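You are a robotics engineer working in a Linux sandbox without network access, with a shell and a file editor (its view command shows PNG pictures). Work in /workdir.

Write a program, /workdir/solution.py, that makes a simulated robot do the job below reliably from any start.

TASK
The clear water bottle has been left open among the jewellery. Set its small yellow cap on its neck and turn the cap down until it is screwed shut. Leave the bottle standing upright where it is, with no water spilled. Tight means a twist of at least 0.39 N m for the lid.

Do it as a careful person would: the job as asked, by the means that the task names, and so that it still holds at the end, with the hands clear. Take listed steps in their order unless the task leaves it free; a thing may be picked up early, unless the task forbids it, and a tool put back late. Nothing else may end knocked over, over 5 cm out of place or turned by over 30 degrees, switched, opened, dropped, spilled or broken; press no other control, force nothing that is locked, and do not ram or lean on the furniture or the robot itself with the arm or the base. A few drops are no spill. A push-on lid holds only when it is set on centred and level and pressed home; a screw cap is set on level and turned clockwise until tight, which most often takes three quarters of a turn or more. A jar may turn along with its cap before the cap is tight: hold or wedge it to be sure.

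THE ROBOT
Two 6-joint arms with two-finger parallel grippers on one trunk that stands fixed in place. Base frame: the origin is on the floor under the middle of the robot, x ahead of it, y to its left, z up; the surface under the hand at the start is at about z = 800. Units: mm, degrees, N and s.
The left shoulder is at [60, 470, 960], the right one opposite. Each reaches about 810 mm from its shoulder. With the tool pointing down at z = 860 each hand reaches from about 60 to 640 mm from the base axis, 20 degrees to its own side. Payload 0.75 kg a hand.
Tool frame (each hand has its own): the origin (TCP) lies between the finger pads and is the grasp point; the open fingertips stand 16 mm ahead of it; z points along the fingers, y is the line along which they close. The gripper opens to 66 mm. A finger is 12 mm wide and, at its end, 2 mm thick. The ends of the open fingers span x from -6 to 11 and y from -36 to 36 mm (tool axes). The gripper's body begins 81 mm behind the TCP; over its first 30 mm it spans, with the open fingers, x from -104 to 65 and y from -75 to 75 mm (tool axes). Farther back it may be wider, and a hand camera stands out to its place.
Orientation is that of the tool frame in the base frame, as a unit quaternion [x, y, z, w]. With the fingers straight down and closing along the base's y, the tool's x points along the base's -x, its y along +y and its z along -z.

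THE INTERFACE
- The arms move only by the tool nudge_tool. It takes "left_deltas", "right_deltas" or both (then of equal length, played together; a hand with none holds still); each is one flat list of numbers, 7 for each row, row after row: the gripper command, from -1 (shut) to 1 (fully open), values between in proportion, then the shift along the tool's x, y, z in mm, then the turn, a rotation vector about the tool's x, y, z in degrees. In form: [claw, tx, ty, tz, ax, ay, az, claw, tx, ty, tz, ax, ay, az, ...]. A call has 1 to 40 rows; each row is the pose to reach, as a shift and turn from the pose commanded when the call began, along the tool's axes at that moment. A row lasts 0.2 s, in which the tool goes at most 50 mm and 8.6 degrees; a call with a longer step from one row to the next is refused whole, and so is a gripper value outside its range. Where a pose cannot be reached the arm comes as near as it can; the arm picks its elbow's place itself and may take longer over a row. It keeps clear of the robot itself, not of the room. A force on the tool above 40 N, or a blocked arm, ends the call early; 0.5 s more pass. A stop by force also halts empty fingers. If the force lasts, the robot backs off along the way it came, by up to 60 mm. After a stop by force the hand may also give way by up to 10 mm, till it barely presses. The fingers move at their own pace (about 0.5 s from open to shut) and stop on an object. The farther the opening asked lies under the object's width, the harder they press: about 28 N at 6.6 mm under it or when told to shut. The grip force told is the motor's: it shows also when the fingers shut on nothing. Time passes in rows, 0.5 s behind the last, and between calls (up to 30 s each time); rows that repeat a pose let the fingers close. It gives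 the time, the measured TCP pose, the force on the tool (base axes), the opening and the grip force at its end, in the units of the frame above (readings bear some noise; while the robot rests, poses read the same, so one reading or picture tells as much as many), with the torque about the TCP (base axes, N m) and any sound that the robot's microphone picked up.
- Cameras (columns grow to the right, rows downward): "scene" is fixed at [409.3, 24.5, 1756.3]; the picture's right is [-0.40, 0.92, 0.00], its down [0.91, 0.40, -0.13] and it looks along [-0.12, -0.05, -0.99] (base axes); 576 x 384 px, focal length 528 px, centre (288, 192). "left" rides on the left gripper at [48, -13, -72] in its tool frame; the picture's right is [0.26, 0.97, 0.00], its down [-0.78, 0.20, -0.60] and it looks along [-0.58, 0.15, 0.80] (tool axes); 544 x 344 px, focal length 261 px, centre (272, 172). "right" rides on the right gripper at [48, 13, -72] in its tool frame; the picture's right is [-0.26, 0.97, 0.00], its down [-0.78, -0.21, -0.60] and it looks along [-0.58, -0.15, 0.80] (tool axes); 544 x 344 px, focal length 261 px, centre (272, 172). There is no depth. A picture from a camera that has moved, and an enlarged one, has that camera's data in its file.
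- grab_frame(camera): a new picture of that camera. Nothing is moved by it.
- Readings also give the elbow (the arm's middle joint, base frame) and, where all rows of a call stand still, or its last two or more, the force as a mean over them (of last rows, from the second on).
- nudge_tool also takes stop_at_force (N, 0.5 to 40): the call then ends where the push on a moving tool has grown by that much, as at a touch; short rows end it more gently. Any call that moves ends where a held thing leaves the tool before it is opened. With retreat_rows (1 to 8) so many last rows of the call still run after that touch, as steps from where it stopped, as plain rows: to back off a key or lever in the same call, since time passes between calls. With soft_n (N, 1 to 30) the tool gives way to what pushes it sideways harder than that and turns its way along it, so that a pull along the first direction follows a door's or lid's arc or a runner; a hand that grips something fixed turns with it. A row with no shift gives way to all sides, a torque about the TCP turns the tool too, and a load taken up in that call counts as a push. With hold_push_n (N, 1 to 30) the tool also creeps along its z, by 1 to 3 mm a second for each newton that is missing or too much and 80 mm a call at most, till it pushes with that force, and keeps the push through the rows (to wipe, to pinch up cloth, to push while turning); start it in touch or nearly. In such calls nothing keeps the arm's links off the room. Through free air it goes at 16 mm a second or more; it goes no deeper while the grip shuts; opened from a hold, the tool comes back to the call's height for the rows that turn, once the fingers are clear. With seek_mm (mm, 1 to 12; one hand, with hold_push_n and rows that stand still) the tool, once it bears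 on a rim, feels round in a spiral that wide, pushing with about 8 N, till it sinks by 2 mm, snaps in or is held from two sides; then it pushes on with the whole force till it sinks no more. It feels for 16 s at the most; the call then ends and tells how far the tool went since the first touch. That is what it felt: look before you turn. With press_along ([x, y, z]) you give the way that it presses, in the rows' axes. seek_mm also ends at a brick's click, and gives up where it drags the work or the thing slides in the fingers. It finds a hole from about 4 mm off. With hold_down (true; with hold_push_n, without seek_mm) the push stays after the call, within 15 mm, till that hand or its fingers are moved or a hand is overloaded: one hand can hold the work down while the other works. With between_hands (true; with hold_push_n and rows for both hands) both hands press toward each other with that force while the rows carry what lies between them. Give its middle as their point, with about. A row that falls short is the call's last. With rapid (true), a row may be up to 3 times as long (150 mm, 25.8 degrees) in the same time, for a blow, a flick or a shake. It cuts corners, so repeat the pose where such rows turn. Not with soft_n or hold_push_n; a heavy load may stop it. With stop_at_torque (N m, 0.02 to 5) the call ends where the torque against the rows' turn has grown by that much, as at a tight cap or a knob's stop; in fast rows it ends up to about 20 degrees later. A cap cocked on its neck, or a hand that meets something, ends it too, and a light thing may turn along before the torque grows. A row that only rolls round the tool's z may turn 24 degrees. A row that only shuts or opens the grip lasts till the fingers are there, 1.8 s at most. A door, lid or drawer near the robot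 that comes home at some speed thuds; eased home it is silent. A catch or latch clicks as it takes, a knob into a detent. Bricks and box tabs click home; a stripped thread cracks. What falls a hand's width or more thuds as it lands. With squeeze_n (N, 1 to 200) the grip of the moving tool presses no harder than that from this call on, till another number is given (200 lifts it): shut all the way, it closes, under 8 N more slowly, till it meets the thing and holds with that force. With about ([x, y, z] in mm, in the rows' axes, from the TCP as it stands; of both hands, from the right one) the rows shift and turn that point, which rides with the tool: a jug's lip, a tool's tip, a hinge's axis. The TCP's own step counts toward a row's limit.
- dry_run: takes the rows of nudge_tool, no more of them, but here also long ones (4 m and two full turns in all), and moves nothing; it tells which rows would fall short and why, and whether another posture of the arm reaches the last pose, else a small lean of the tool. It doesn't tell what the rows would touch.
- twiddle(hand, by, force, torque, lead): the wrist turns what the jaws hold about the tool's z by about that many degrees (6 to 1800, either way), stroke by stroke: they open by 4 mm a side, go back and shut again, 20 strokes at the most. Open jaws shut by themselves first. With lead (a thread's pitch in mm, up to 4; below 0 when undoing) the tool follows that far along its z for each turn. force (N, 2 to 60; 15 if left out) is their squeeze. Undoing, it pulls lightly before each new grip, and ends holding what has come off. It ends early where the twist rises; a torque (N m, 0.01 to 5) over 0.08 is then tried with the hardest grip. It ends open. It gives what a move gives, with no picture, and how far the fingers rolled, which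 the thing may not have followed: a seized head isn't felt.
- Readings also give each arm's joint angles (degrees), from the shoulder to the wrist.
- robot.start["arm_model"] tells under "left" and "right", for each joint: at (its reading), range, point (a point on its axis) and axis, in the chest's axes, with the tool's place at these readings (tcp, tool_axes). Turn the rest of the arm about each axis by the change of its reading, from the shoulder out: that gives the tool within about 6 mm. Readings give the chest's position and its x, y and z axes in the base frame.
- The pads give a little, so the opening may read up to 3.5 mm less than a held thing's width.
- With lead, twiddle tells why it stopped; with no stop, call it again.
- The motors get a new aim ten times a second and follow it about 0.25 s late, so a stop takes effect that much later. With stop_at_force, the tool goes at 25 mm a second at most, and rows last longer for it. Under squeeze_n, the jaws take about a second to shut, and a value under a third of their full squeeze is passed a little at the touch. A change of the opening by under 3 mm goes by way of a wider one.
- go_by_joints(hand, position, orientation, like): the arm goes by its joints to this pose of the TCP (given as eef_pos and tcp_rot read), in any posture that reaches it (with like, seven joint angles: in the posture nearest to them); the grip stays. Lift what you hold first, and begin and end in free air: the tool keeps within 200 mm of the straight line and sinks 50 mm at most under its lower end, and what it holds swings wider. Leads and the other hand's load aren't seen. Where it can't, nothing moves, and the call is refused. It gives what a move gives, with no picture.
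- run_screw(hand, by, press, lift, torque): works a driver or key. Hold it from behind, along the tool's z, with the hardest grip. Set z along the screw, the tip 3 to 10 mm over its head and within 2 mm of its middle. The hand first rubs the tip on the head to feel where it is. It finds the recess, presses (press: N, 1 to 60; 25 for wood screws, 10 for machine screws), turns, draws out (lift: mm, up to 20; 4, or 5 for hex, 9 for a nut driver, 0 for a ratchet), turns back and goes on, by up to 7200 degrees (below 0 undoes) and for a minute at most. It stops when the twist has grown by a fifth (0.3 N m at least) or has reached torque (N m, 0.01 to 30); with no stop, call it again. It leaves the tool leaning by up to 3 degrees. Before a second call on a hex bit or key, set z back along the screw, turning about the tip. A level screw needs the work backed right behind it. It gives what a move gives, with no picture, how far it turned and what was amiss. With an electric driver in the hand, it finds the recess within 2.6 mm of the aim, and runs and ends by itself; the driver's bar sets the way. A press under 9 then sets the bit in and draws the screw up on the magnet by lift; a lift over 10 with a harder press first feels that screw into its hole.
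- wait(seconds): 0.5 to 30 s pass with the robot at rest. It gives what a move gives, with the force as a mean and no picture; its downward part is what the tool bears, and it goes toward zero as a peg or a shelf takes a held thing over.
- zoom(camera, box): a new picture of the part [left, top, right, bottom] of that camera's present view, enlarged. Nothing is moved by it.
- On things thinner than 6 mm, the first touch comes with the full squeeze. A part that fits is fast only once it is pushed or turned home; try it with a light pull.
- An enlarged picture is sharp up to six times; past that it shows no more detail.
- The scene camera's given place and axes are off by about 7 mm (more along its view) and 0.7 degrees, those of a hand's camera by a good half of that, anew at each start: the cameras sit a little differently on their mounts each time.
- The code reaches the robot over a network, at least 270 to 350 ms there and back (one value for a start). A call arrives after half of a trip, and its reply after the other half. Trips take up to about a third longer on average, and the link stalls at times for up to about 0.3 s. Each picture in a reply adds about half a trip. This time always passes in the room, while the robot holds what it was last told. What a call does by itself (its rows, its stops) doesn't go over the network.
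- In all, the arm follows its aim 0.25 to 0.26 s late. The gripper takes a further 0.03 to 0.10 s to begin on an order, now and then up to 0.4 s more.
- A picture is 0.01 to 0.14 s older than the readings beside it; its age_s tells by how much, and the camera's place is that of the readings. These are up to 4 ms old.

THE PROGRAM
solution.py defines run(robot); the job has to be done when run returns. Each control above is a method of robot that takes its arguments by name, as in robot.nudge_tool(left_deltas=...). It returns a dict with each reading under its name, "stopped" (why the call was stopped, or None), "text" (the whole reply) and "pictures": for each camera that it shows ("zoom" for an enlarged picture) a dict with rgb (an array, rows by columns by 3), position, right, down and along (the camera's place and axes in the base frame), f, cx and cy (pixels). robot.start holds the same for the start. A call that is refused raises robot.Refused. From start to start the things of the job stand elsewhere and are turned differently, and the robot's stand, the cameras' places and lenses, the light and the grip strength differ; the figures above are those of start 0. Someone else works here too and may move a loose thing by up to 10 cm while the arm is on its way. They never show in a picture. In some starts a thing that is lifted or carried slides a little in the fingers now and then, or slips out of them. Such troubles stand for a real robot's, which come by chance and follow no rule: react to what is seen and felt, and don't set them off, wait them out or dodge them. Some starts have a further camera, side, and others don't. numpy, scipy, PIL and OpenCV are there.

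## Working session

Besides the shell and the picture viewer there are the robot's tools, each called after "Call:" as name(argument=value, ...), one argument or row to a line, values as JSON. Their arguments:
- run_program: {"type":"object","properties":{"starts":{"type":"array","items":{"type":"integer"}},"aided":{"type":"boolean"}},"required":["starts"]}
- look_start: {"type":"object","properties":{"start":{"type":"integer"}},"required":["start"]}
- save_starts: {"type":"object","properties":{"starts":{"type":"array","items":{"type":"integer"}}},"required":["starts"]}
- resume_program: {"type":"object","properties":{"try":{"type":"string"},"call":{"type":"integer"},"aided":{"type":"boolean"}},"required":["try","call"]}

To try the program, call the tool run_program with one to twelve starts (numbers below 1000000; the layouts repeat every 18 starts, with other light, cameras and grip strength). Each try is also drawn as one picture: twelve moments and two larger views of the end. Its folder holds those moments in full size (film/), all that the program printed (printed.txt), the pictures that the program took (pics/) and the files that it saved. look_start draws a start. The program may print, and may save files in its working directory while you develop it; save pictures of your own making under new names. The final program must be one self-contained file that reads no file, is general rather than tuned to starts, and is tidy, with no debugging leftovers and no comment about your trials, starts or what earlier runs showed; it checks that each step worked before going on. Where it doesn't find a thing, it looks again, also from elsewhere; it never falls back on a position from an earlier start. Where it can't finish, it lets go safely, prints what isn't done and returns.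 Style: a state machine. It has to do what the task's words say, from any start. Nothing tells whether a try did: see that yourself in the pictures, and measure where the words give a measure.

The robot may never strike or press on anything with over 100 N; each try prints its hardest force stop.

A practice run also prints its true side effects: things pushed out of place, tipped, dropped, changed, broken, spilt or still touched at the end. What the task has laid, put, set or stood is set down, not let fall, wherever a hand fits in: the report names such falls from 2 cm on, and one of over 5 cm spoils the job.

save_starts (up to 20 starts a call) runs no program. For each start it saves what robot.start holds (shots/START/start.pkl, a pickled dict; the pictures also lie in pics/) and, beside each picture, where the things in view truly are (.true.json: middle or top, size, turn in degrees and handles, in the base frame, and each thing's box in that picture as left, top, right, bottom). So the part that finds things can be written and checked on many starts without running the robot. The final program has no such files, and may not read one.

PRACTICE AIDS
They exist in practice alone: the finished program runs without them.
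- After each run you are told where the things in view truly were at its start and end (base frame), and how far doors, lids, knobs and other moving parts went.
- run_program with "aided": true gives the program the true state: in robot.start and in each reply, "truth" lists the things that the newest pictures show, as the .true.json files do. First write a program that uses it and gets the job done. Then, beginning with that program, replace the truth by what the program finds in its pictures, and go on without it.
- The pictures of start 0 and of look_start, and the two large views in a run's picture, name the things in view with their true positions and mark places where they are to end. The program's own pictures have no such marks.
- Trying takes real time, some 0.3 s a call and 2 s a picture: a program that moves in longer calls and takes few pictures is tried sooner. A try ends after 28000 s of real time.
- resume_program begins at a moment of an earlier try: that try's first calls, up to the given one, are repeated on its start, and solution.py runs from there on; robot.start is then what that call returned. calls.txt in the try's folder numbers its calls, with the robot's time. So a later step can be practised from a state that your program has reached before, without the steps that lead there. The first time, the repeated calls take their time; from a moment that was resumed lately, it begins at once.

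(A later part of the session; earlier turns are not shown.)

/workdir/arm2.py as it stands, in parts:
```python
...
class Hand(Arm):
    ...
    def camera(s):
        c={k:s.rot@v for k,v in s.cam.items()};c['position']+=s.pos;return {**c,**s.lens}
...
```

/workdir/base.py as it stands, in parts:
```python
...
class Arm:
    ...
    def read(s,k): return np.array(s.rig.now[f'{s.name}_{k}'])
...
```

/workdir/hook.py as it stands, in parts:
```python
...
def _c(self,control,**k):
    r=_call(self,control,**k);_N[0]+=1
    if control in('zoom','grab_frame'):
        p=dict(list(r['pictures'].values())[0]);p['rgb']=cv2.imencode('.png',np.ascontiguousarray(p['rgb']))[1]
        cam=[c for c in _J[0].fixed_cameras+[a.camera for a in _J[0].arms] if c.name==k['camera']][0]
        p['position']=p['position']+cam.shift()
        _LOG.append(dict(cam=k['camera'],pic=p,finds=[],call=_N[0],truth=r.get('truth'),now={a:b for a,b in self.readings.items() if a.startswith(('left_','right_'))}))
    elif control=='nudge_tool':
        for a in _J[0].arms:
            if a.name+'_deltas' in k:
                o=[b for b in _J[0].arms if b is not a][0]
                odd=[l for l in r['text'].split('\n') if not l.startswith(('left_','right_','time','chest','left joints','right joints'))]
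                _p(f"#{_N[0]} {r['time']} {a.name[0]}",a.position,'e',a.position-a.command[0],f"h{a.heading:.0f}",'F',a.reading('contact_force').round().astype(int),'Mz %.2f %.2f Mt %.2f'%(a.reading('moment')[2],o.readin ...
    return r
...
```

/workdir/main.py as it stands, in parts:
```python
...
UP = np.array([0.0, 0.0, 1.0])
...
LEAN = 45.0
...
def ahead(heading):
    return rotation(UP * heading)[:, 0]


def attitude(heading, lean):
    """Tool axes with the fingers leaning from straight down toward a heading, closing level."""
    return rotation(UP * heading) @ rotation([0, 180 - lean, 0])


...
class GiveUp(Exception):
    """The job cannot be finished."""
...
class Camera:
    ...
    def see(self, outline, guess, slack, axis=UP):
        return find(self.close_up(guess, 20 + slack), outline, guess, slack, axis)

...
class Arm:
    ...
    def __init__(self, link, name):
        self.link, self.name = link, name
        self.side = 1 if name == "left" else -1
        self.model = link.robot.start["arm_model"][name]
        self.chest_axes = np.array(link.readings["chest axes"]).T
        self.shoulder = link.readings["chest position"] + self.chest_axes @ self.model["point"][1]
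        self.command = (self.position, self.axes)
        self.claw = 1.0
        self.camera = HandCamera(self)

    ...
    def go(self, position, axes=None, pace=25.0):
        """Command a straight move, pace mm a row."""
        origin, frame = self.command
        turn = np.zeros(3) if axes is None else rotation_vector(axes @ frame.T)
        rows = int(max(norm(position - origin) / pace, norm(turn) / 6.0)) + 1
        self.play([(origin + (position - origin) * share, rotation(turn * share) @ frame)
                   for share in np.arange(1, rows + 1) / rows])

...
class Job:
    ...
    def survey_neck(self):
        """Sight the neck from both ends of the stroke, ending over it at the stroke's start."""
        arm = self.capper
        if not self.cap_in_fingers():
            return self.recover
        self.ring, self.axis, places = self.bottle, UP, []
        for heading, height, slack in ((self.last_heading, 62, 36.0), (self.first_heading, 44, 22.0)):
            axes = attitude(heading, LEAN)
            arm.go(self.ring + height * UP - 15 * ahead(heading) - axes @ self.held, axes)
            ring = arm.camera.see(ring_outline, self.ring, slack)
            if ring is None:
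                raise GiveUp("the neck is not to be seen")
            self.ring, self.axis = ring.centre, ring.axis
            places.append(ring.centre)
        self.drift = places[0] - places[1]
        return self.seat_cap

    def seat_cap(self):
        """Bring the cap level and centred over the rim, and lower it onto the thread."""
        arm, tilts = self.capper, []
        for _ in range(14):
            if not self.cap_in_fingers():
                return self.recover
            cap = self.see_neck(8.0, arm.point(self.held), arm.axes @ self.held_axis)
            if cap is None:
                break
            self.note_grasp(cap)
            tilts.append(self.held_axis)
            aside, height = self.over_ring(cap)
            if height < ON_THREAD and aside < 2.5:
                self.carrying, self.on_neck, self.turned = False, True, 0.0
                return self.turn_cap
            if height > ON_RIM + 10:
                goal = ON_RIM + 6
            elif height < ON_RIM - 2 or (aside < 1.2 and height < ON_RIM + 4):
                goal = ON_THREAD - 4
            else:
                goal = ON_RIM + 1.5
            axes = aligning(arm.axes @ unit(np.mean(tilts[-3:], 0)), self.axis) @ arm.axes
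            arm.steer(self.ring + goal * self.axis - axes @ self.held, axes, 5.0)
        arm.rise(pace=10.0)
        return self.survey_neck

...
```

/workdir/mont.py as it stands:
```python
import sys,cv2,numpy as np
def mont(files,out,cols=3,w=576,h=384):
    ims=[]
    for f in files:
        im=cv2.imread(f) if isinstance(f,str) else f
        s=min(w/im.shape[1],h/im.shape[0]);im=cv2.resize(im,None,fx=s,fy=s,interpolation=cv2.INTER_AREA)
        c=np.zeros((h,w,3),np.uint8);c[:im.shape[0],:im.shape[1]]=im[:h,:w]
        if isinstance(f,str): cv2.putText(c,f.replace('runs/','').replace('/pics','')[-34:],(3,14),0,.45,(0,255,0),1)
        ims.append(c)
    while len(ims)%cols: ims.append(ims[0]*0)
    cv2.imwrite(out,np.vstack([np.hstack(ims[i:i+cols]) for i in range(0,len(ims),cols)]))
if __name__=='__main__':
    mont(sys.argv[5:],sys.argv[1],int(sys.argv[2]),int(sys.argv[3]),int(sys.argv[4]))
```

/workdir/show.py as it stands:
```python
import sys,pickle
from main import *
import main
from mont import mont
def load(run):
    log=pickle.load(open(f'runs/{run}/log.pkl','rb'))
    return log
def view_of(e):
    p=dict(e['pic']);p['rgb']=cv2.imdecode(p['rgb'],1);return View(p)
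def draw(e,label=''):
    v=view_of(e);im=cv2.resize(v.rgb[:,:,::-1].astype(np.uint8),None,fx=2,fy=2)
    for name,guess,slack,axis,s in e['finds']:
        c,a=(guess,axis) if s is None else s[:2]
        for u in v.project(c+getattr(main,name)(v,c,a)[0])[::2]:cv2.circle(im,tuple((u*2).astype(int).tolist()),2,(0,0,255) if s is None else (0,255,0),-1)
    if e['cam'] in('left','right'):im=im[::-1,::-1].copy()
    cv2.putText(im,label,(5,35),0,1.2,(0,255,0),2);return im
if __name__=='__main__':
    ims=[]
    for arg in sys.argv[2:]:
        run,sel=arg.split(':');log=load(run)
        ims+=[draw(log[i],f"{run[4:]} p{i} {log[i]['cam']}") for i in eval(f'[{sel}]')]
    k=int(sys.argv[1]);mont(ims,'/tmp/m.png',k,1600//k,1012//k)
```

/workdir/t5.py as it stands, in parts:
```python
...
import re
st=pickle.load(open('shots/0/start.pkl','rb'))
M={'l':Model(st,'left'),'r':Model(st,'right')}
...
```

```bash
cd /workdir && cut -c1-230 runs/012_start4/log.txt | sed -n '28,200p'; python show.py 3 012_start0:13,10,12 012_start4:12,13,14,15,16,17
```

```text
   p11 left ring [453.9 -96.8 988. ] d [-1.5  7.5 -0.2] tilt [ 0.5 -1.2] 0.74 0.69 tool [-5.4 -1.6 32.9]
#28 43.3 l [452.5 -97.  981.8] e [0.3 2.4 4.8] h-81 F [-15  17   4] Mz -0.25 0.01 Mt 0.00 g 66.1 0.0 q [ 46  45  74 -55 -44  46] w[449 -99 906]y-120t0 l[ 374 -170 1071]y-77t1 head pan, tilt: [5.6, 36.8]
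   p12 left ring [453.6 -97.5 988.7] d [-0.3 -0.7  0.6] tilt [-0.5 -1.6] 0.70 0.75 tool [-6.9  1.   0.7]
#30 45.6 l [453.8 -97.6 955. ] e [-0.1  0.4  3.4] h-80 F [-13  14   5] Mz 0.24 -0.03 Mt 0.06 g 66.1 0.1 q [ 46  48  74 -53 -46  42] w[449 -99 906]y-120t0 l[ 374 -170 1072]y-77t1 head pan, tilt: [5.6, 36.8]
#31 47.9 l [454.1 -97.6 954.7] e [0.2 0.4 3.1] h-81 F [-9 11  3] Mz -0.29 -0.01 Mt 0.04 g 45.1 32.8 q [ 46  48  74 -52 -46  42] w[449 -99 907]y-121t0 l[ 374 -170 1072]y-77t1 head pan, tilt: [5.6, 36.8]
STATE survey_neck 47.9 turned 0 twist 0.00 heads -80 94 0 drift [0. 0. 0.]
#32 50.3 r [ 428.1  -95.  1071.9] e [-1.  -2.6 -0. ] h0 F [ -7 -15  -6] Mz 0.14 -0.20 Mt 0.03 g 30.4 33.0 q [ 59  16  78 -41  66  68] w[449 -99 907]y-121t0 l[ 430  -90 1063]y-123t0 head pan, tilt: [5.6, 36.8]
   p13 right ring [ 448.6 -103.9  997.7] d [  0.9 -10.5  -1.8] tilt [1.4 0.6] 0.65 0.60 tool [37.6 -8.9 67.2]
#34 55.4 r [ 446.6 -123.6 1051.6] e [-2.3 -1.1 -0.5] h94 F [-15  -7  -4] Mz -0.17 -0.16 Mt 0.00 g 30.4 33.4 q [ 28  18  78  44  69 -77] w[449 -99 907]y-121t0 l[ 446 -119 1037]y-31t2 head pan, tilt: [5.6, 36.8]
   p14 right ring [ 448.8 -100.9 1004.1] d [0.3 3.  6.4] tilt [ 3.  -1.4] 0.98 0.89 tool [17.5 -4.  49.6]
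STATE seat_cap 55.4 turned 0 twist 0.00 heads -80 94 0 drift [-0.3 -3.  -6.4]
   p15 right ring [ 448.8 -101.5 1004.6] d [-0.1 -0.6  0.5] tilt [ 2.9 -1.9] 0.98 0.77 tool [17.6 -3.9 48.8]
   p15 right cap_ [ 446.3 -120.6 1041.2] d [-1.  -0.6 -0. ] tilt [0.3 0.5] 0.92 0.76 tool [5.2 0.1 9.5]
   OVER 18.5 37.0 ang 3.5
#37 58.6 r [ 452.8 -105.  1044. ] e [-0.8 -2.6  0.7] h94 F [-15  -8  -4] Mz -0.17 -0.13 Mt -0.07 g 30.4 33.1 q [ 28  22  76  47  69 -77] w[ 449 -100  907]y-121t0 l[ 451 -100 1030]y-31t2 head pan, tilt: [5.6, 36.8]
   p16 right ring [ 449.5 -100.9 1004.3] d [ 0.7  0.6 -0.3] tilt [ 2.8 -2.2] 0.98 0.87 tool [26.5  1.3 30. ]
   p16 right cap_ [ 452.1 -101.8 1033.9] d [ 0.1 -0.3  0.2] tilt [ 3.1 -1.4] 0.91 0.76 tool [5.3 0.  9.2]
   OVER 1.1 29.7 ang 0.7
#39 60.5 r [ 451.7 -104.5 1035.7] e [  3.4  -0.5 -11.1] h94 F [16  7  3] Mz 0.25 -0.12 Mt -0.02 g 30.4 33.0 q [ 28  22  78  48  67 -78] w[ 449 -100  907]y-121t0 l[ 450 -100 1021]y-31t2 head pan, tilt: [5.6, 36.8]
   p17 right ring [ 449.9  -99.9 1003.6] d [ 0.4  1.  -0.7] tilt [ 2.  -1.9] 0.97 0.88 tool [20.7  0.1 25. ]
   p17 right cap_ [ 450.7 -101.6 1025.5] d [-0.3 -0.4 -0.1] tilt [ 3.8 -1.3] 0.92 0.78 tool [5.6 0.3 9. ]
   OVER 1.0 22.0 ang 1.7
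#41 62.5 r [ 451.1 -104.4 1027.5] e [ 3.4 -1.8 -9.5] h94 F [16  6  5] Mz 0.26 0.00 Mt -0.03 g 30.4 32.7 q [ 28  21  80  49  65 -81] w[449 -99 907]y-121t0 l[ 450  -99 1013]y-31t0 head pan, tilt: [5.6, 36.8]
   p18 right ring [ 450.8  -99.9 1003.5] d [ 0.9  0.  -0. ] tilt [ 1.9 -1.4] 0.92 0.90 tool [14.8 -0.5 19.4]
   p18 right cap_ [ 450.7 -101.2 1017.3] d [ 0.3  0.3 -0.1] tilt [ 1.6 -0.5] 0.91 0.85 tool [ 5.5 -0.   9.2]
   OVER 1.1 13.8 ang 1.2
STATE turn_cap 62.5 turned 0 twist 0.00 heads -80 94 0 drift [-0.3 -3.  -6.4]
#43 64.6 r [ 450.5 -104.2 1026.8] e [ 1.9  1.2 -5. ] h82 F [14  7  5] Mz 0.28 0.04 Mt 0.11 g 30.4 32.8 q [ 30  16  87  48  54 -72] w[ 449 -100  907]y-121t0 l[ 449 -100 1013]y-42t0 head pan, tilt: [5.6, 36.8]
#44 65.9 r [ 449.9 -104.2 1025.9] e [ 1.9  1.6 -5.3] h71 F [14  8  3] Mz 0.19 0.00 Mt 0.18 g 30.4 32.7 q [ 33  13  92  44  44 -62] w[ 449 -100  906]y-121t0 l[ 449 -100 1013]y-53t0 head pan, tilt: [5.6, 36.8]
#45 67.2 r [ 449.3 -104.5 1024.4] e [ 1.9  1.5 -6.3] h60 F [13  9  4] Mz 0.16 0.01 Mt 0.22 g 30.4 32.2 q [ 36  10  96  35  34 -45] w[ 449 -100  907]y-121t0 l[ 449 -100 1013]y-64t0 head pan, tilt: [5.6, 36.8]
#46 68.5 r [ 449.3 -104.9 1023.1] e [ 2.3  1.1 -7.2] h49 F [13  9  4] Mz 0.11 -0.02 Mt 0.16 g 30.4 32.5 q [ 40   9  98  17  28 -20] w[ 449 -100  907]y-121t0 l[ 449 -100 1013]y-75t0 head pan, tilt: [5.6, 36.8]
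#47 69.8 r [ 449.5 -105.8 1022.4] e [ 2.9  0.  -7.6] h38 F [ 8  6 -2] Mz 0.03 0.03 Mt 0.12 g 30.4 33.1 q [44  8 98 -6 27 10] w[ 449 -100  907]y-121t0 l[ 449 -100 1012]y-85t0 head pan, tilt: [5.6, 36.8]
#48 71.1 r [ 449.1 -106.3 1021.8] e [ 0.5 -3.   4.2] h27 F [ -7 -11   0] Mz 0.12 -0.05 Mt 0.11 g 30.4 33.4 q [ 48  10  97 -26  33  38] w[ 449 -100  907]y-121t0 l[ 449 -100 1012]y-96t0 head pan, tilt: [5.6, 36.8]
#49 72.6 r [ 448.9 -106.2 1021.6] e [ 0.4 -3.1  4.5] h16 F [ -7 -11  -2] Mz 0.19 0.04 Mt 0.07 g 30.4 33.2 q [ 52  12  94 -37  41  57] w[ 449 -100  907]y-121t0 l[ 449 -100 1012]y-107t0 head pan, tilt: [5.6, 36.8]
#50 73.9 r [ 448.9 -105.8 1021.4] e [ 0.5 -2.9  4.8] h6 F [ -7 -12  -1] Mz 0.19 0.01 Mt 0.07 g 30.4 32.8 q [ 54  15  89 -42  51  69] w[ 449 -100  907]y-121t0 l[ 449 -100 1012]y-117t0 head pan, tilt: [5.6, 36.8]
#51 75.2 r [ 448.7 -105.3 1021.3] e [ 0.3 -2.5  5. ] h-0 F [ -7 -14   1] Mz 0.24 0.07 Mt 0.07 g 30.4 32.7 q [ 56  17  85 -44  57  74] w[ 449 -100  906]y-121t0 l[ 449 -100 1012]y-123t0 head pan, tilt: [5.6, 36.8]
#52 76.3 r [ 447.9 -105.5 1021.4] e [-0.5 -2.7 -2.9] h-1 F [ -8 -14  -7] Mz 0.25 0.07 Mt 0.08 g 30.4 33.3 q [ 56  18  84 -43  58  74] w[ 449 -100  907]y-121t0 l[ 449 -100 1012]y-124t0 head pan, tilt: [5.6, 36.8]
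#53 79.1 r [ 447.9 -105.5 1021.4] e [-0.5 -2.7 -2.9] h-1 F [-1 -1 -1] Mz 0.05 -0.07 Mt -0.06 g 59.5 0.1 q [ 56  18  84 -43  58  74] w[ 449 -100  907]y-121t0 l[ 449 -100 1012]y-124t0 head pan, tilt: [5.6, 36.8]
#54 80.6 r [ 447.4 -103.2 1040.6] e [  1.1   0.5 -18.7] h-1 F [ 1  0 -7] Mz 0.19 -0.04 Mt -0.04 g 59.5 0.1 q [ 56  18  81 -41  61  71] w[ 449 -100  907]y-121t0 l[ 449 -100 1012]y-124t0 head pan, tilt: [5.6, 36.8]
STATE regrip 80.6 turned 94 twist 0.10 heads -80 94 0 drift [-0.3 -3.  -6.4]
   p19 right ring [ 451.3 -104.6  997.3] d [ 1.5 -1.5  1.1] tilt [ 2.7 -0.9] 0.86 0.87 tool [27.1 -2.  34. ]
   p19 right cap_ [ 450.8 -104.9 1010.5] d [-1.  -0.1  1.3] tilt [0.8 0.1] 0.96 0.97 tool [18.3 -2.1 24.1]
#56 85.3 r [ 450.2 -106.1 1051. ] e [-2.1 -1.2  0.5] h94 F [-16  -8  -4] Mz -0.14 -0.02 Mt -0.02 g 59.5 0.1 q [ 28  21  74  46  70 -75] w[ 449 -100  906]y-121t0 l[ 449 -100 1012]y-124t0 head pan, tilt: [5.6, 36.8]
   p20 right ring [ 449.3  -99.9 1002.6] d [-2.3  1.8 -1.1] tilt [ 1.9 -0.3] 0.92 0.94 tool [30.7 -1.8 37.9]
   p20 right cap_ [ 449.2 -101.3 1016.3] d [-0.5 -1.3  1.7] tilt [ 1.2 -1.3] 0.99 0.86 tool [21.7 -1.  27.4]
#58 87.2 r [ 450.3 -104.7 1029. ] e [  3.4  -0.7 -10. ] h94 F [15  8  3] Mz 0.21 -0.05 Mt -0.04 g 59.5 0.0 q [ 29  21  78  46  67 -79] w[ 449 -100  906]y-121t0 l[ 449 -100 1012]y-124t0 head pan, tilt: [5.6, 36.8]
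   p21 right ring [ 449.7 -100.1 1002.7] d [ 0.5 -0.2  0.1] tilt [ 1.6 -1.1] 0.94 0.90 tool [15.9 -0.4 21.5]
   p21 right cap_ [ 449.7 -101.1 1015.5] d [-0.4 -0.8  0.9] tilt [ 1.8 -1. ] 0.98 0.95 tool [ 7.3 -0.  11.9]
#60 89.1 r [ 450.6 -104.6 1025.4] e [ 2.5 -0.2 -2. ] h94 F [8 4 3] Mz 0.19 -0.02 Mt 0.03 g 59.5 0.1 q [ 29  21  79  46  66 -80] w[ 449 -100  906]y-121t0 l[ 449 -100 1012]y-124t0 head pan, tilt: [5.6, 36.8]
   p22 right ring [ 449.9 -100.1 1003.3] d [ 0.2 -0.   0.6] tilt [ 1.8 -0.9] 0.92 0.90 tool [12.9  0.  18.5]
   p22 right cap_ [ 449.9 -100.9 1016. ] d [-0.4 -0.5  0.7] tilt [ 1.6 -1.1] 0.98 0.99 tool [4.2 0.3 9.2]
#62 90.8 r [ 449.5 -105.  1025.4] e [-0.1 -2.7  1.1] h95 F [-16  -9  -4] Mz -0.21 0.05 Mt 0.03 g 59.5 0.1 q [ 29  22  78  46  67 -79] w[ 449 -100  906]y-121t0 l[ 449 -100 1012]y-124t0 head pan, tilt: [5.6, 36.8]
   p23 right ring [ 449.6 -100.4 1003.2] d [-0.3 -0.3 -0.1] tilt [ 1.7 -1. ] 0.93 0.90 tool [12.8 -1.2 18.7]
   p23 right cap_ [ 449.7 -100.9 1015.8] d [-0.4 -0.3  0.6] tilt [ 1.6 -1.1] 0.98 0.97 tool [ 4.1 -0.8  9.6]
#64 94.1 r [ 450.2 -104.7 1024.9] e [ 0.6 -2.4  0.6] h94 F [-3 -4  2] Mz 0.23 -0.04 Mt 0.06 g 30.4 33.6 q [ 29  22  78  46  67 -78] w[ 449 -100  906]y-121t0 l[ 449 -100 1012]y-125t0 head pan, tilt: [5.6, 36.8]
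STATE turn_cap 94.1 turned 94 twist 0.10 heads -80 94 0 drift [ 1.6 -3.7 -5.8]
#65 95.5 r [ 449.8 -104.6 1024. ] e [ 2.   1.1 -5.3] h83 F [15  7  5] Mz 0.27 -0.04 Mt -0.01 g 30.4 33.0 q [ 30  17  85  45  56 -70] w[ 449 -100  906]y-122t0 l[ 449 -100 1012]y-136t0 head pan, tilt: [5.6, 36.8]
#66 96.8 r [ 449.3 -104.7 1023. ] e [ 2.   1.5 -5.8] h72 F [14 10  4] Mz 0.16 0.15 Mt 0.04 g 30.4 33.3 q [ 33  14  91  41  46 -59] w[ 449 -100  906]y-122t0 l[ 449 -100 1012]y-146t0 head pan, tilt: [5.6, 36.8]
#67 98.2 r [ 448.8 -105.  1021.9] e [ 1.9  1.5 -6.5] h62 F [12  9  1] Mz 0.20 0.15 Mt 0.04 g 30.4 32.6 q [ 36  11  94  32  38 -44] w[ 449 -100  907]y-122t0 l[ 449 -100 1012]y-157t0 head pan, tilt: [5.6, 36.8]
#68 99.7 r [ 448.7 -105.1 1020.6] e [ 2.2  1.5 -7.4] h50 F [12  8  4] Mz 0.13 0.02 Mt -0.01 g 30.4 33.1 q [ 40   9  97  17  31 -21] w[ 449 -100  906]y-122t0 l[ 449 -100 1011]y-168t0 head pan, tilt: [5.6, 36.8]
#69 101.0 r [ 448.9 -105.8 1019.9] e [ 2.7  0.6 -7.8] h39 F [8 7 1] Mz 0.04 0.15 Mt -0.07 g 30.4 33.1 q [44  9 97 -3 30  7] w[ 449 -100  907]y-122t0 l[ 449 -100 1011]y-179t0 head pan, tilt: [5.6, 36.8]
#70 102.3 r [ 448.  -107.1 1019.4] e [-0.2 -3.3  4. ] h29 F [ -8 -12   0] Mz 0.15 -0.03 Mt -0.07 g 30.4 33.0 q [ 48  10  96 -22  34  33] w[ 448 -101  907]y-122t0 l[ 448 -101 1011]y170t0 head pan, tilt: [5.6, 36.8]
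#71 103.5 r [ 448.3 -106.7 1019.2] e [ 0.  -3.   4.2] h18 F [ -8 -12   1] Mz 0.16 0.10 Mt -0.07 g 30.4 32.9 q [ 51  12  93 -33  41  52] w[ 448 -100  907]y-122t0 l[ 449 -101 1011]y160t0 head pan, tilt: [5.6, 36.8]
#72 104.8 r [ 448.5 -105.9 1018.9] e [ 0.1 -2.5  4.4] h7 F [ -9 -14   0] Mz 0.19 0.00 Mt -0.11 g 30.4 33.2 q [ 54  15  88 -40  51  66] w[ 449 -100  907]y-122t0 l[ 449 -100 1011]y149t0 head pan, tilt: [5.6, 36.8]
#73 106.1 r [ 448.7 -105.5 1018.9] e [ 0.3 -2.2  4.6] h1 F [ -6 -12   0] Mz 0.17 -0.04 Mt -0.12 g 30.4 32.9 q [ 55  17  85 -41  56  71] w[ 449 -100  907]y-122t0 l[ 450 -100 1011]y143t0 head pan, tilt: [5.6, 36.8]
#74 107.2 r [ 448.  -105.9 1018.9] e [-0.4 -2.6 -3. ] h0 F [ -8 -15   0] Mz 0.21 0.14 Mt -0.06 g 30.4 33.3 q [ 55  18  84 -41  57  72] w[ 449 -100  907]y-122t0 l[ 449 -100 1011]y142t0 head pan, tilt: [5.6, 36.8]
#75 109.0 r [ 448.  -105.7 1018.9] e [-0.4 -2.4 -3. ] h-0 F [-1 -2 -1] Mz 0.03 0.14 Mt -0.02 g 59.5 0.1 q [ 55  18  84 -41  57  72] w[ 449 -100  907]y-122t0 l[ 449 -100 1011]y142t0 head pan, tilt: [5.6, 36.8]
#76 110.5 r [ 447.8 -104.2 1037.7] e [  1.    0.5 -17.9] h-0 F [ 1 -2 -8] Mz 0.19 0.10 Mt -0.01 g 59.5 0.1 q [ 55  18  80 -39  61  68] w[ 449 -100  907]y-122t0 l[ 449 -100 1011]y142t0 head pan, tilt: [5.6, 36.8]
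STATE regrip 110.5 turned 188 twist 0.10 heads -80 94 0 drift [ 1.6 -3.7 -5.8]
   p24 right ring [ 449.9 -104.6  998.7] d [-1.2 -0.4  4.3] tilt [1.6 0.5] 0.81 0.86 tool [24.5 -0.7 30.4]
   p24 right cap_ [ 451.2 -105.1 1009.1] d [ 1.  -0.5 -1.5] tilt [0.1 0.1] 0.94 0.96 tool [16.6 -1.2 23.5]
#78 115.3 r [ 447.  -105.6 1051.7] e [-1.8 -1.6  0.4] h94 F [-16  -8  -5] Mz -0.19 0.09 Mt -0.00 g 59.5 0.1 q [ 29  20  75  44  70 -74] w[ 449 -100  907]y-122t0 l[ 449 -100 1011]y142t0 head pan, tilt: [5.6, 36.8]
   p25 right ring [ 448.7 -100.1 1002.3] d [ 0.4  0.8 -2.1] tilt [ 2.4 -0.6] 0.87 0.86 tool [31.1 -3.5 38.6]
   p25 right cap_ [ 448.6 -101.4 1015. ] d [-0.6 -1.2  0.6] tilt [ 1.4 -0.9] 0.97 0.90 tool [23.1 -2.9 28.8]
#80 117.6 r [ 449.9 -104.1 1025.6] e [-1.   0.6  5.5] h94 F [3 1 5] Mz 0.22 0.06 Mt -0.02 g 59.5 0.0 q [ 29  22  78  46  66 -79] w[ 449 -100  907]y-122t0 l[ 449 -100 1011]y142t0 head pan, tilt: [5.6, 36.8]
   p26 right ring [ 449.9 -100.4 1003. ] d [ 1.2 -0.3  0.7] tilt [ 1.9 -1. ] 0.89 0.86 tool [13.6 -0.9 18.4]
   p26 right cap_ [ 449.9 -101.6 1014.9] d [-0.5 -1.  -0.1] tilt [ 1.5 -0.6] 0.98 0.94 tool [ 5.9 -0.4  9.2]
#82 120.3 r [ 450.2 -104.1 1023.4] e [-0.7  0.6  3.3] h94 F [-4 -2  2] Mz -0.14 0.07 Mt 0.02 g 30.4 33.0 q [ 29  22  78  46  66 -79] w[ 449 -100  907]y-122t0 l[ 449 -100 1011]y142t0 head pan, tilt: [5.6, 36.8]
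STATE turn_cap 120.3 turned 188 twist 0.10 heads -80 94 0 drift [ 2.6 -3.7 -5.8]
#83 121.7 r [ 450.3 -103.8 1022.6] e [ 2.1  1.3 -5.2] h83 F [15  7  5] Mz 0.27 0.18 Mt 0.12 g 30.4 32.8 q [ 31  17  86  45  56 -70] w[ 449 -100  907]y-122t0 l[ 449 -100 1011]y131t0 head pan, tilt: [5.6, 36.8]
#84 123.0 r [ 449.7 -103.9 1021.6] e [ 1.7  1.7 -5.7] h72 F [14  8  3] Mz 0.24 0.11 Mt 0.13 g 30.4 33.2 q [ 33  14  91  40  46 -59] w[ 449 -100  907]y-122t0 l[ 449 -100 1011]y120t0 head pan, tilt: [5.6, 36.8]
#85 124.5 r [ 449.2 -104.1 1020.5] e [ 1.3  1.9 -6.4] h61 F [14  9  5] Mz 0.19 0.07 Mt 0.11 g 30.4 33.0 q [ 36  11  95  32  37 -43] w[ 449 -100  907]y-122t0 l[ 449 -100 1011]y109t0 head pan, tilt: [5.6, 36.8]
#86 125.7 r [ 449.2 -104.5 1019.1] e [ 1.3  1.7 -7.4] h50 F [12 10  4] Mz 0.10 0.04 Mt 0.10 g 30.4 32.4 q [ 40  10  97  16  31 -20] w[ 449 -100  907]y-122t0 l[ 449 -100 1010]y99t0 head pan, tilt: [5.6, 36.8]
#87 127.0 r [ 449.4 -105.5 1018.3] e [ 1.5  0.6 -7.9] h39 F [ 4  4 -4] Mz 0.02 0.10 Mt 0.05 g 30.4 32.8 q [44  9 97 -5 30  9] w[ 449 -100  907]y-122t0 l[ 449 -100 1010]y88t0 head pan, tilt: [5.6, 36.8]
#88 128.2 r [ 449.5 -106.  1017.8] e [-0.7 -2.2  4. ] h29 F [ -9 -12   0] Mz 0.40 -0.20 Mt -0.08 g 30.4 32.7 q [ 48  10  96 -22  34  34] w[ 449 -100  907]y-122t0 l[ 449 -100 1010]y78t0 head pan, tilt: [5.6, 36.8]
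#89 129.3 r [ 449.8 -105.8 1017.7] e [-0.6 -1.9  3.9] h25 F [ -9 -13   1] Mz 0.52 -0.22 Mt -0.09 g 30.4 33.0 q [ 49  11  95 -28  36  42] w[ 449 -100  907]y-122t0 l[ 449 -100 1010]y74t0 head pan, tilt: [5.6, 36.8]
#90 130.4 r [ 449.9 -105.6 1017.5] e [-0.5 -1.7  3.9] h21 F [ -8 -12   0] Mz 0.63 -0.14 Mt -0.13 g 30.4 32.9 q [ 50  12  93 -31  39  48] w[ 449 -100  907]y-122t0 l[ 449 -100 1010]y71t0 head pan, tilt: [5.6, 36.8]
#91 131.6 r [ 450.1 -105.6 1017.3] e [-0.4 -1.7  3.8] h17 F [ -9 -14   0] Mz 0.77 -0.24 Mt -0.30 g 30.4 32.4 q [ 51  13  92 -35  42  54] w[ 449 -100  907]y-123t0 l[ 449 -100 1010]y68t0 head pan, tilt: [5.6, 36.8]
#92 132.6 r [ 449.7 -104.9 1017.6] e [-0.9 -1.   4.3] h13 F [ -7 -13   0] Mz 0.67 -0.35 Mt -0.28 g 30.4 33.2 q [ 52  14  90 -37  46  59] w[449 -99 907]y-126t0 l[ 449  -99 1010]y64t0 head pan, tilt: [5.6, 36.8]
#93 133.7 r [ 449.5 -104.8 1017.5] e [-1.2 -0.9  4.4] h9 F [ -7 -13   1] Mz 0.78 -0.39 Mt -0.32 g 30.4 32.7 q [ 54  15  89 -39  49  63] w[ 449 -100  906]y-129t0 l[ 449  -99 1010]y61t0 head pan, tilt: [5.6, 36.8]
#94 134.7 r [ 449.3 -104.7 1017.4] e [-1.5 -0.8  4.5] h5 F [ -7 -12   1] Mz 0.91 -0.55 Mt -0.41 g 30.1 32.2 q [ 54  16  87 -40  53  67] w[ 449 -100  906]y-129t0 l[ 449 -100 1010]y58t0 head pan, tilt: [5.6, 36.8]
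#95 135.9 r [ 449.1 -105.3 1017.4] e [-1.7 -1.4 -3. ] h5 F [ -8 -14  -1] Mz 0.70 -0.35 Mt -0.31 g 30.1 32.1 q [ 54  17  86 -40  54  67] w[ 449 -100  907]y-130t0 l[ 449 -100 1010]y58t0 head pan, tilt: [5.6, 36.8]
#96 137.3 r [ 449.4 -105.2 1019.5] e [-1.4 -1.3 -0.9] h4 F [ -8 -12  -4] Mz 0.21 -0.27 Mt -0.00 g 59.1 0.1 q [ 54  17  86 -40  54  68] w[ 449 -100  907]y-130t0 l[ 449 -100 1010]y58t0 head pan, tilt: [5.6, 36.8]
#97 138.8 r [ 449.9 -105.3 1036.1] e [  0.8   0.4 -19.3] h4 F [ 2  0 -9] Mz 0.14 -0.25 Mt -0.02 g 59.1 0.0 q [ 54  17  82 -38  58  65] w[ 449 -100  906]y-129t0 l[ 449 -100 1010]y58t0 head pan, tilt: [5.6, 36.8]
STATE inspect 138.8 turned 278 twist 0.58 heads -80 94 0 drift [ 2.6 -3.7 -5.8]
   p27 right ring [ 449.7 -103.9  999.5] d [-2.2  1.4  6.1] tilt [-0.2  0.2] 0.71 0.77 tool [24.7  1.6 26.9]
   p27 right cap_ [ 451.  -104.3 1008.7] d [ 1.2 -0.4 -2.9] tilt [1.1 0.1] 0.90 0.93 tool [17.6  1.1 21. ]
   OVER 1.3 9.2 ang 0.6
STATE finish 138.8 turned 278 twist 0.58 heads -80 94 0 drift [ 2.6 -3.7 -5.8]
#99 140.7 r [ 450.7 -103.6 1066.2] e [  1.6   2.1 -18.8] h4 F [ 1  1 -7] Mz 0.15 -0.16 Mt -0.02 g 59.1 0.0 q [ 54  16  77 -36  62  61] w[ 449 -100  906]y-129t0 l[ 449 -100 1010]y59t0 head pan, tilt: [5.6, 36.8]
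#100 143.2 r [ 303.  -226.1 1137.3] e [ 2.6  3.2 -2.7] h45 F [ 8 10  8] Mz -0.04 -0.15 Mt 0.02 g 59.1 0.1 q [ 45 -14  93   0  82   0] w[ 449 -100  906]y-129t0 l[ 449 -100 1010]y59t0 head pan, tilt: [5.6, 36.8]
#101 144.6 l [453.6 -99.3 956.3] e [-0.3 -1.3  4.7] h-81 F [0 2 3] Mz -0.15 -0.04 Mt -0.13 g 65.8 0.1 q [ 46  49  73 -52 -46  42] w[ 449 -100  906]y-129t0 l[ 449 -100 1010]y59t0 head pan, tilt: [5.6, 36.8]
#102 146.5 l [452.8 -99.5 960.8] e [ -0.4  -1.3 -21.9] h-81 F [ 10 -11  -9] Mz -0.14 -0.02 Mt -0.04 g 65.8 0.0 q [ 46  48  73 -54 -45  44] w[ 449 -100  906]y-129t0 l[ 449 -100 1010]y59t0 head pan, tilt: [5.6, 36.8]
#103 148.5 l [442.6 -22.5 968.3] e [  1.8  -3.3 -14.4] h-81 F [ 15 -14  -9] Mz 0.30 -0.01 Mt -0.13 g 65.8 0.1 q [ 40  37  93 -53 -55  38] w[ 449 -100  906]y-129t0 l[ 449 -100 1010]y59t0 head pan, tilt: [5.6, 36.8]
#104 150.4 l [ 358.3   39.8 1013.1] e [ 3.6 -2.1 -6.9] h-56 F [ 10 -10  -7] Mz -0.08 -0.06 Mt 0.03 g 65.8 0.1 q [ 55  13 126  -1 -48   1] w[ 449 -100  906]y-129t0 l[ 449 -100 1010]y59t0 head pan, tilt: [5.6, 36.8]
#105 153.7 l [ 329.5   77.3 1108. ] e [-2.5  2.5  3. ] h-56 F [-11  14 -11] Mz 0.04 -0.03 Mt 0.01 g 65.8 0.1 q [55 10 71  0 79  0] w[ 449 -100  906]y-129t0 l[ 449 -100 1010]y59t0 head pan, tilt: [5.6, 36.8]
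#106 155.5 l [ 303.4  227.3 1138.6] e [ 3.  -2.6 -1.4] h-45 F [  9 -10   9] Mz 0.09 -0.06 Mt -0.04 g 65.8 0.1 q [ 45 -15  93   0  81  -1] w[ 449 -100  906]y-129t0 l[ 449 -100 1010]y59t0 head pan, tilt: [5.6, 36.8]
END 155.5 mount [-10.9   3.5   7.5] [0.5 3.9 7.8] cpu 6
```

View /tmp/m.png

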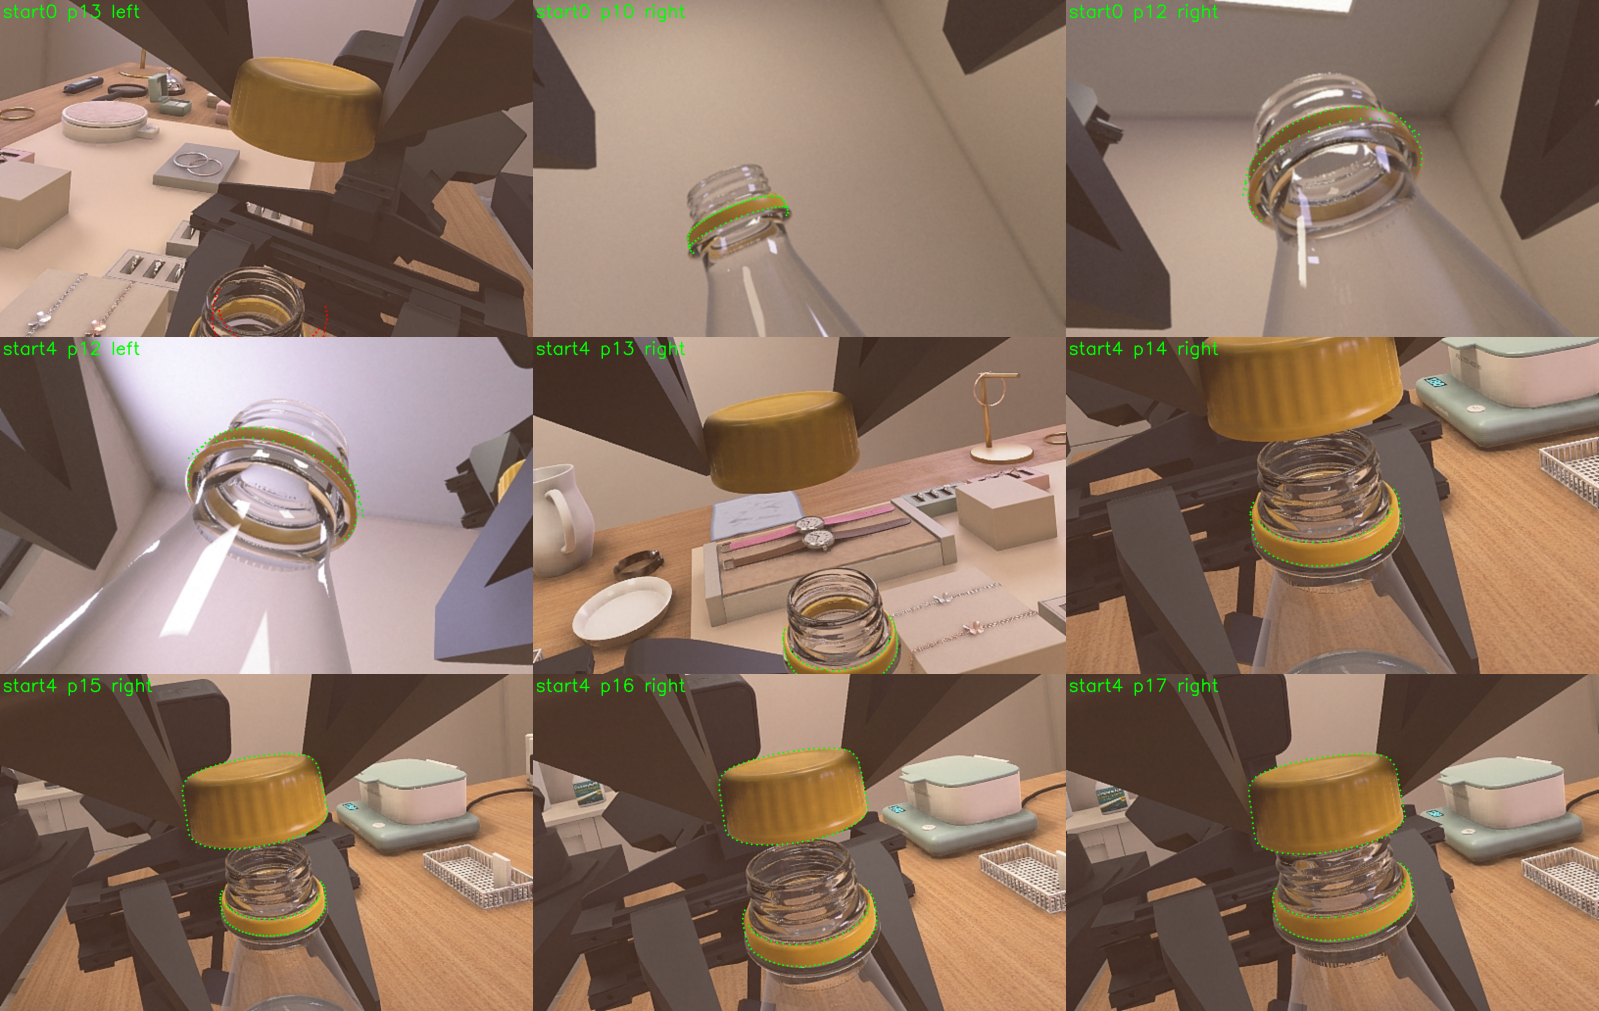

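```bash
cd /workdir && python - <<'E'
import re
s=open('main.py').read()
old=s[s.index("        self.ring, self.axis, places = self.bottle, UP, []"):s.index("    def seat_cap")]
new='''        self.ring, self.axis, places = self.bottle, UP, []
        for heading, back, height, slack in ((self.last_heading, 80, 58, 38.0), (self.last_heading, 20, 44, 14.0),
                                             (self.first_heading, 20, 44, 22.0)):
            axes = attitude(heading, LEAN)
            arm.go(self.ring + height * UP - back * ahead(heading) - axes @ self.held, axes)
            ring = arm.camera.see(ring_outline, self.ring, slack)
            if ring is None:
                raise GiveUp("the neck is not to be seen")
            self.ring, self.axis = ring.centre, ring.axis
            places.append(ring.centre)
        self.drift = places[1] - places[2]
        return self.seat_cap

'''
s=s.replace(old,new)
open('main.py','w').write(s)
h=open('hook.py').read()
h=h.replace("'right joints'))]","'right joints','head'))]")
open('hook.py','w').write(h)
import pickle
st=pickle.load(open('shots/0/start.pkl','rb'))
print(st['arm_model']['left'])
print(st.keys())
E
cat main.py hook.py > solution.py
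```

```text
{'at': [59.73, 11.61, 0.0, 63.51, -0.04, 105.57, 59.64], 'range': [[-175.0, 175.0], [-104.0, 70.0], [0.0, 0.0], [2.0, 178.0], [-175.0, 175.0], [-105.0, 126.0], [-175.0, 175.0]], 'point': [[60.0, 470.0, -48.1], [60.0, 470.0, 0.0], [60.0, 470.0, 0.0], [119.8, 367.5, 281.9], [217.3, 200.6, 333.3], [266.0, 117.1, 358.9], [265.4, 118.2, 254.2]], 'axis': [[0.0, 0.0, -1.0], [0.8636, 0.5041, 0.0], [0.0, 0.0, 0.0], [0.8636, 0.5041, 0.0], [-0.4872, 0.8347, -0.2569], [0.8636, 0.5042, 0.0006], [0.0055, -0.0106, 0.9999]], 'slides': [False, False, False, False, False, False, False], 'tcp': [265.0, 119.2, 159.2], 'tool_axes': [[-1.0, 0.0005, 0.0047], [0.0006, 0.9999, 0.0106], [-0.0047, 0.0106, -0.9999]]}
dict_keys(['stopped', 'text', 'time', 'left_eef_pos', 'left_tcp_rot', 'left_contact_force', 'left_moment', 'left_grip_width', 'left_grip_force', 'left_joint angles', 'left_elbow', 'right_eef_pos', 'right_tcp_rot', 'right_contact_force', 'right_moment', 'right_grip_width', 'right_grip_force', 'right_joint angles', 'right_elbow', 'chest position', 'chest axes', 'pictures', 'arm_model'])
```

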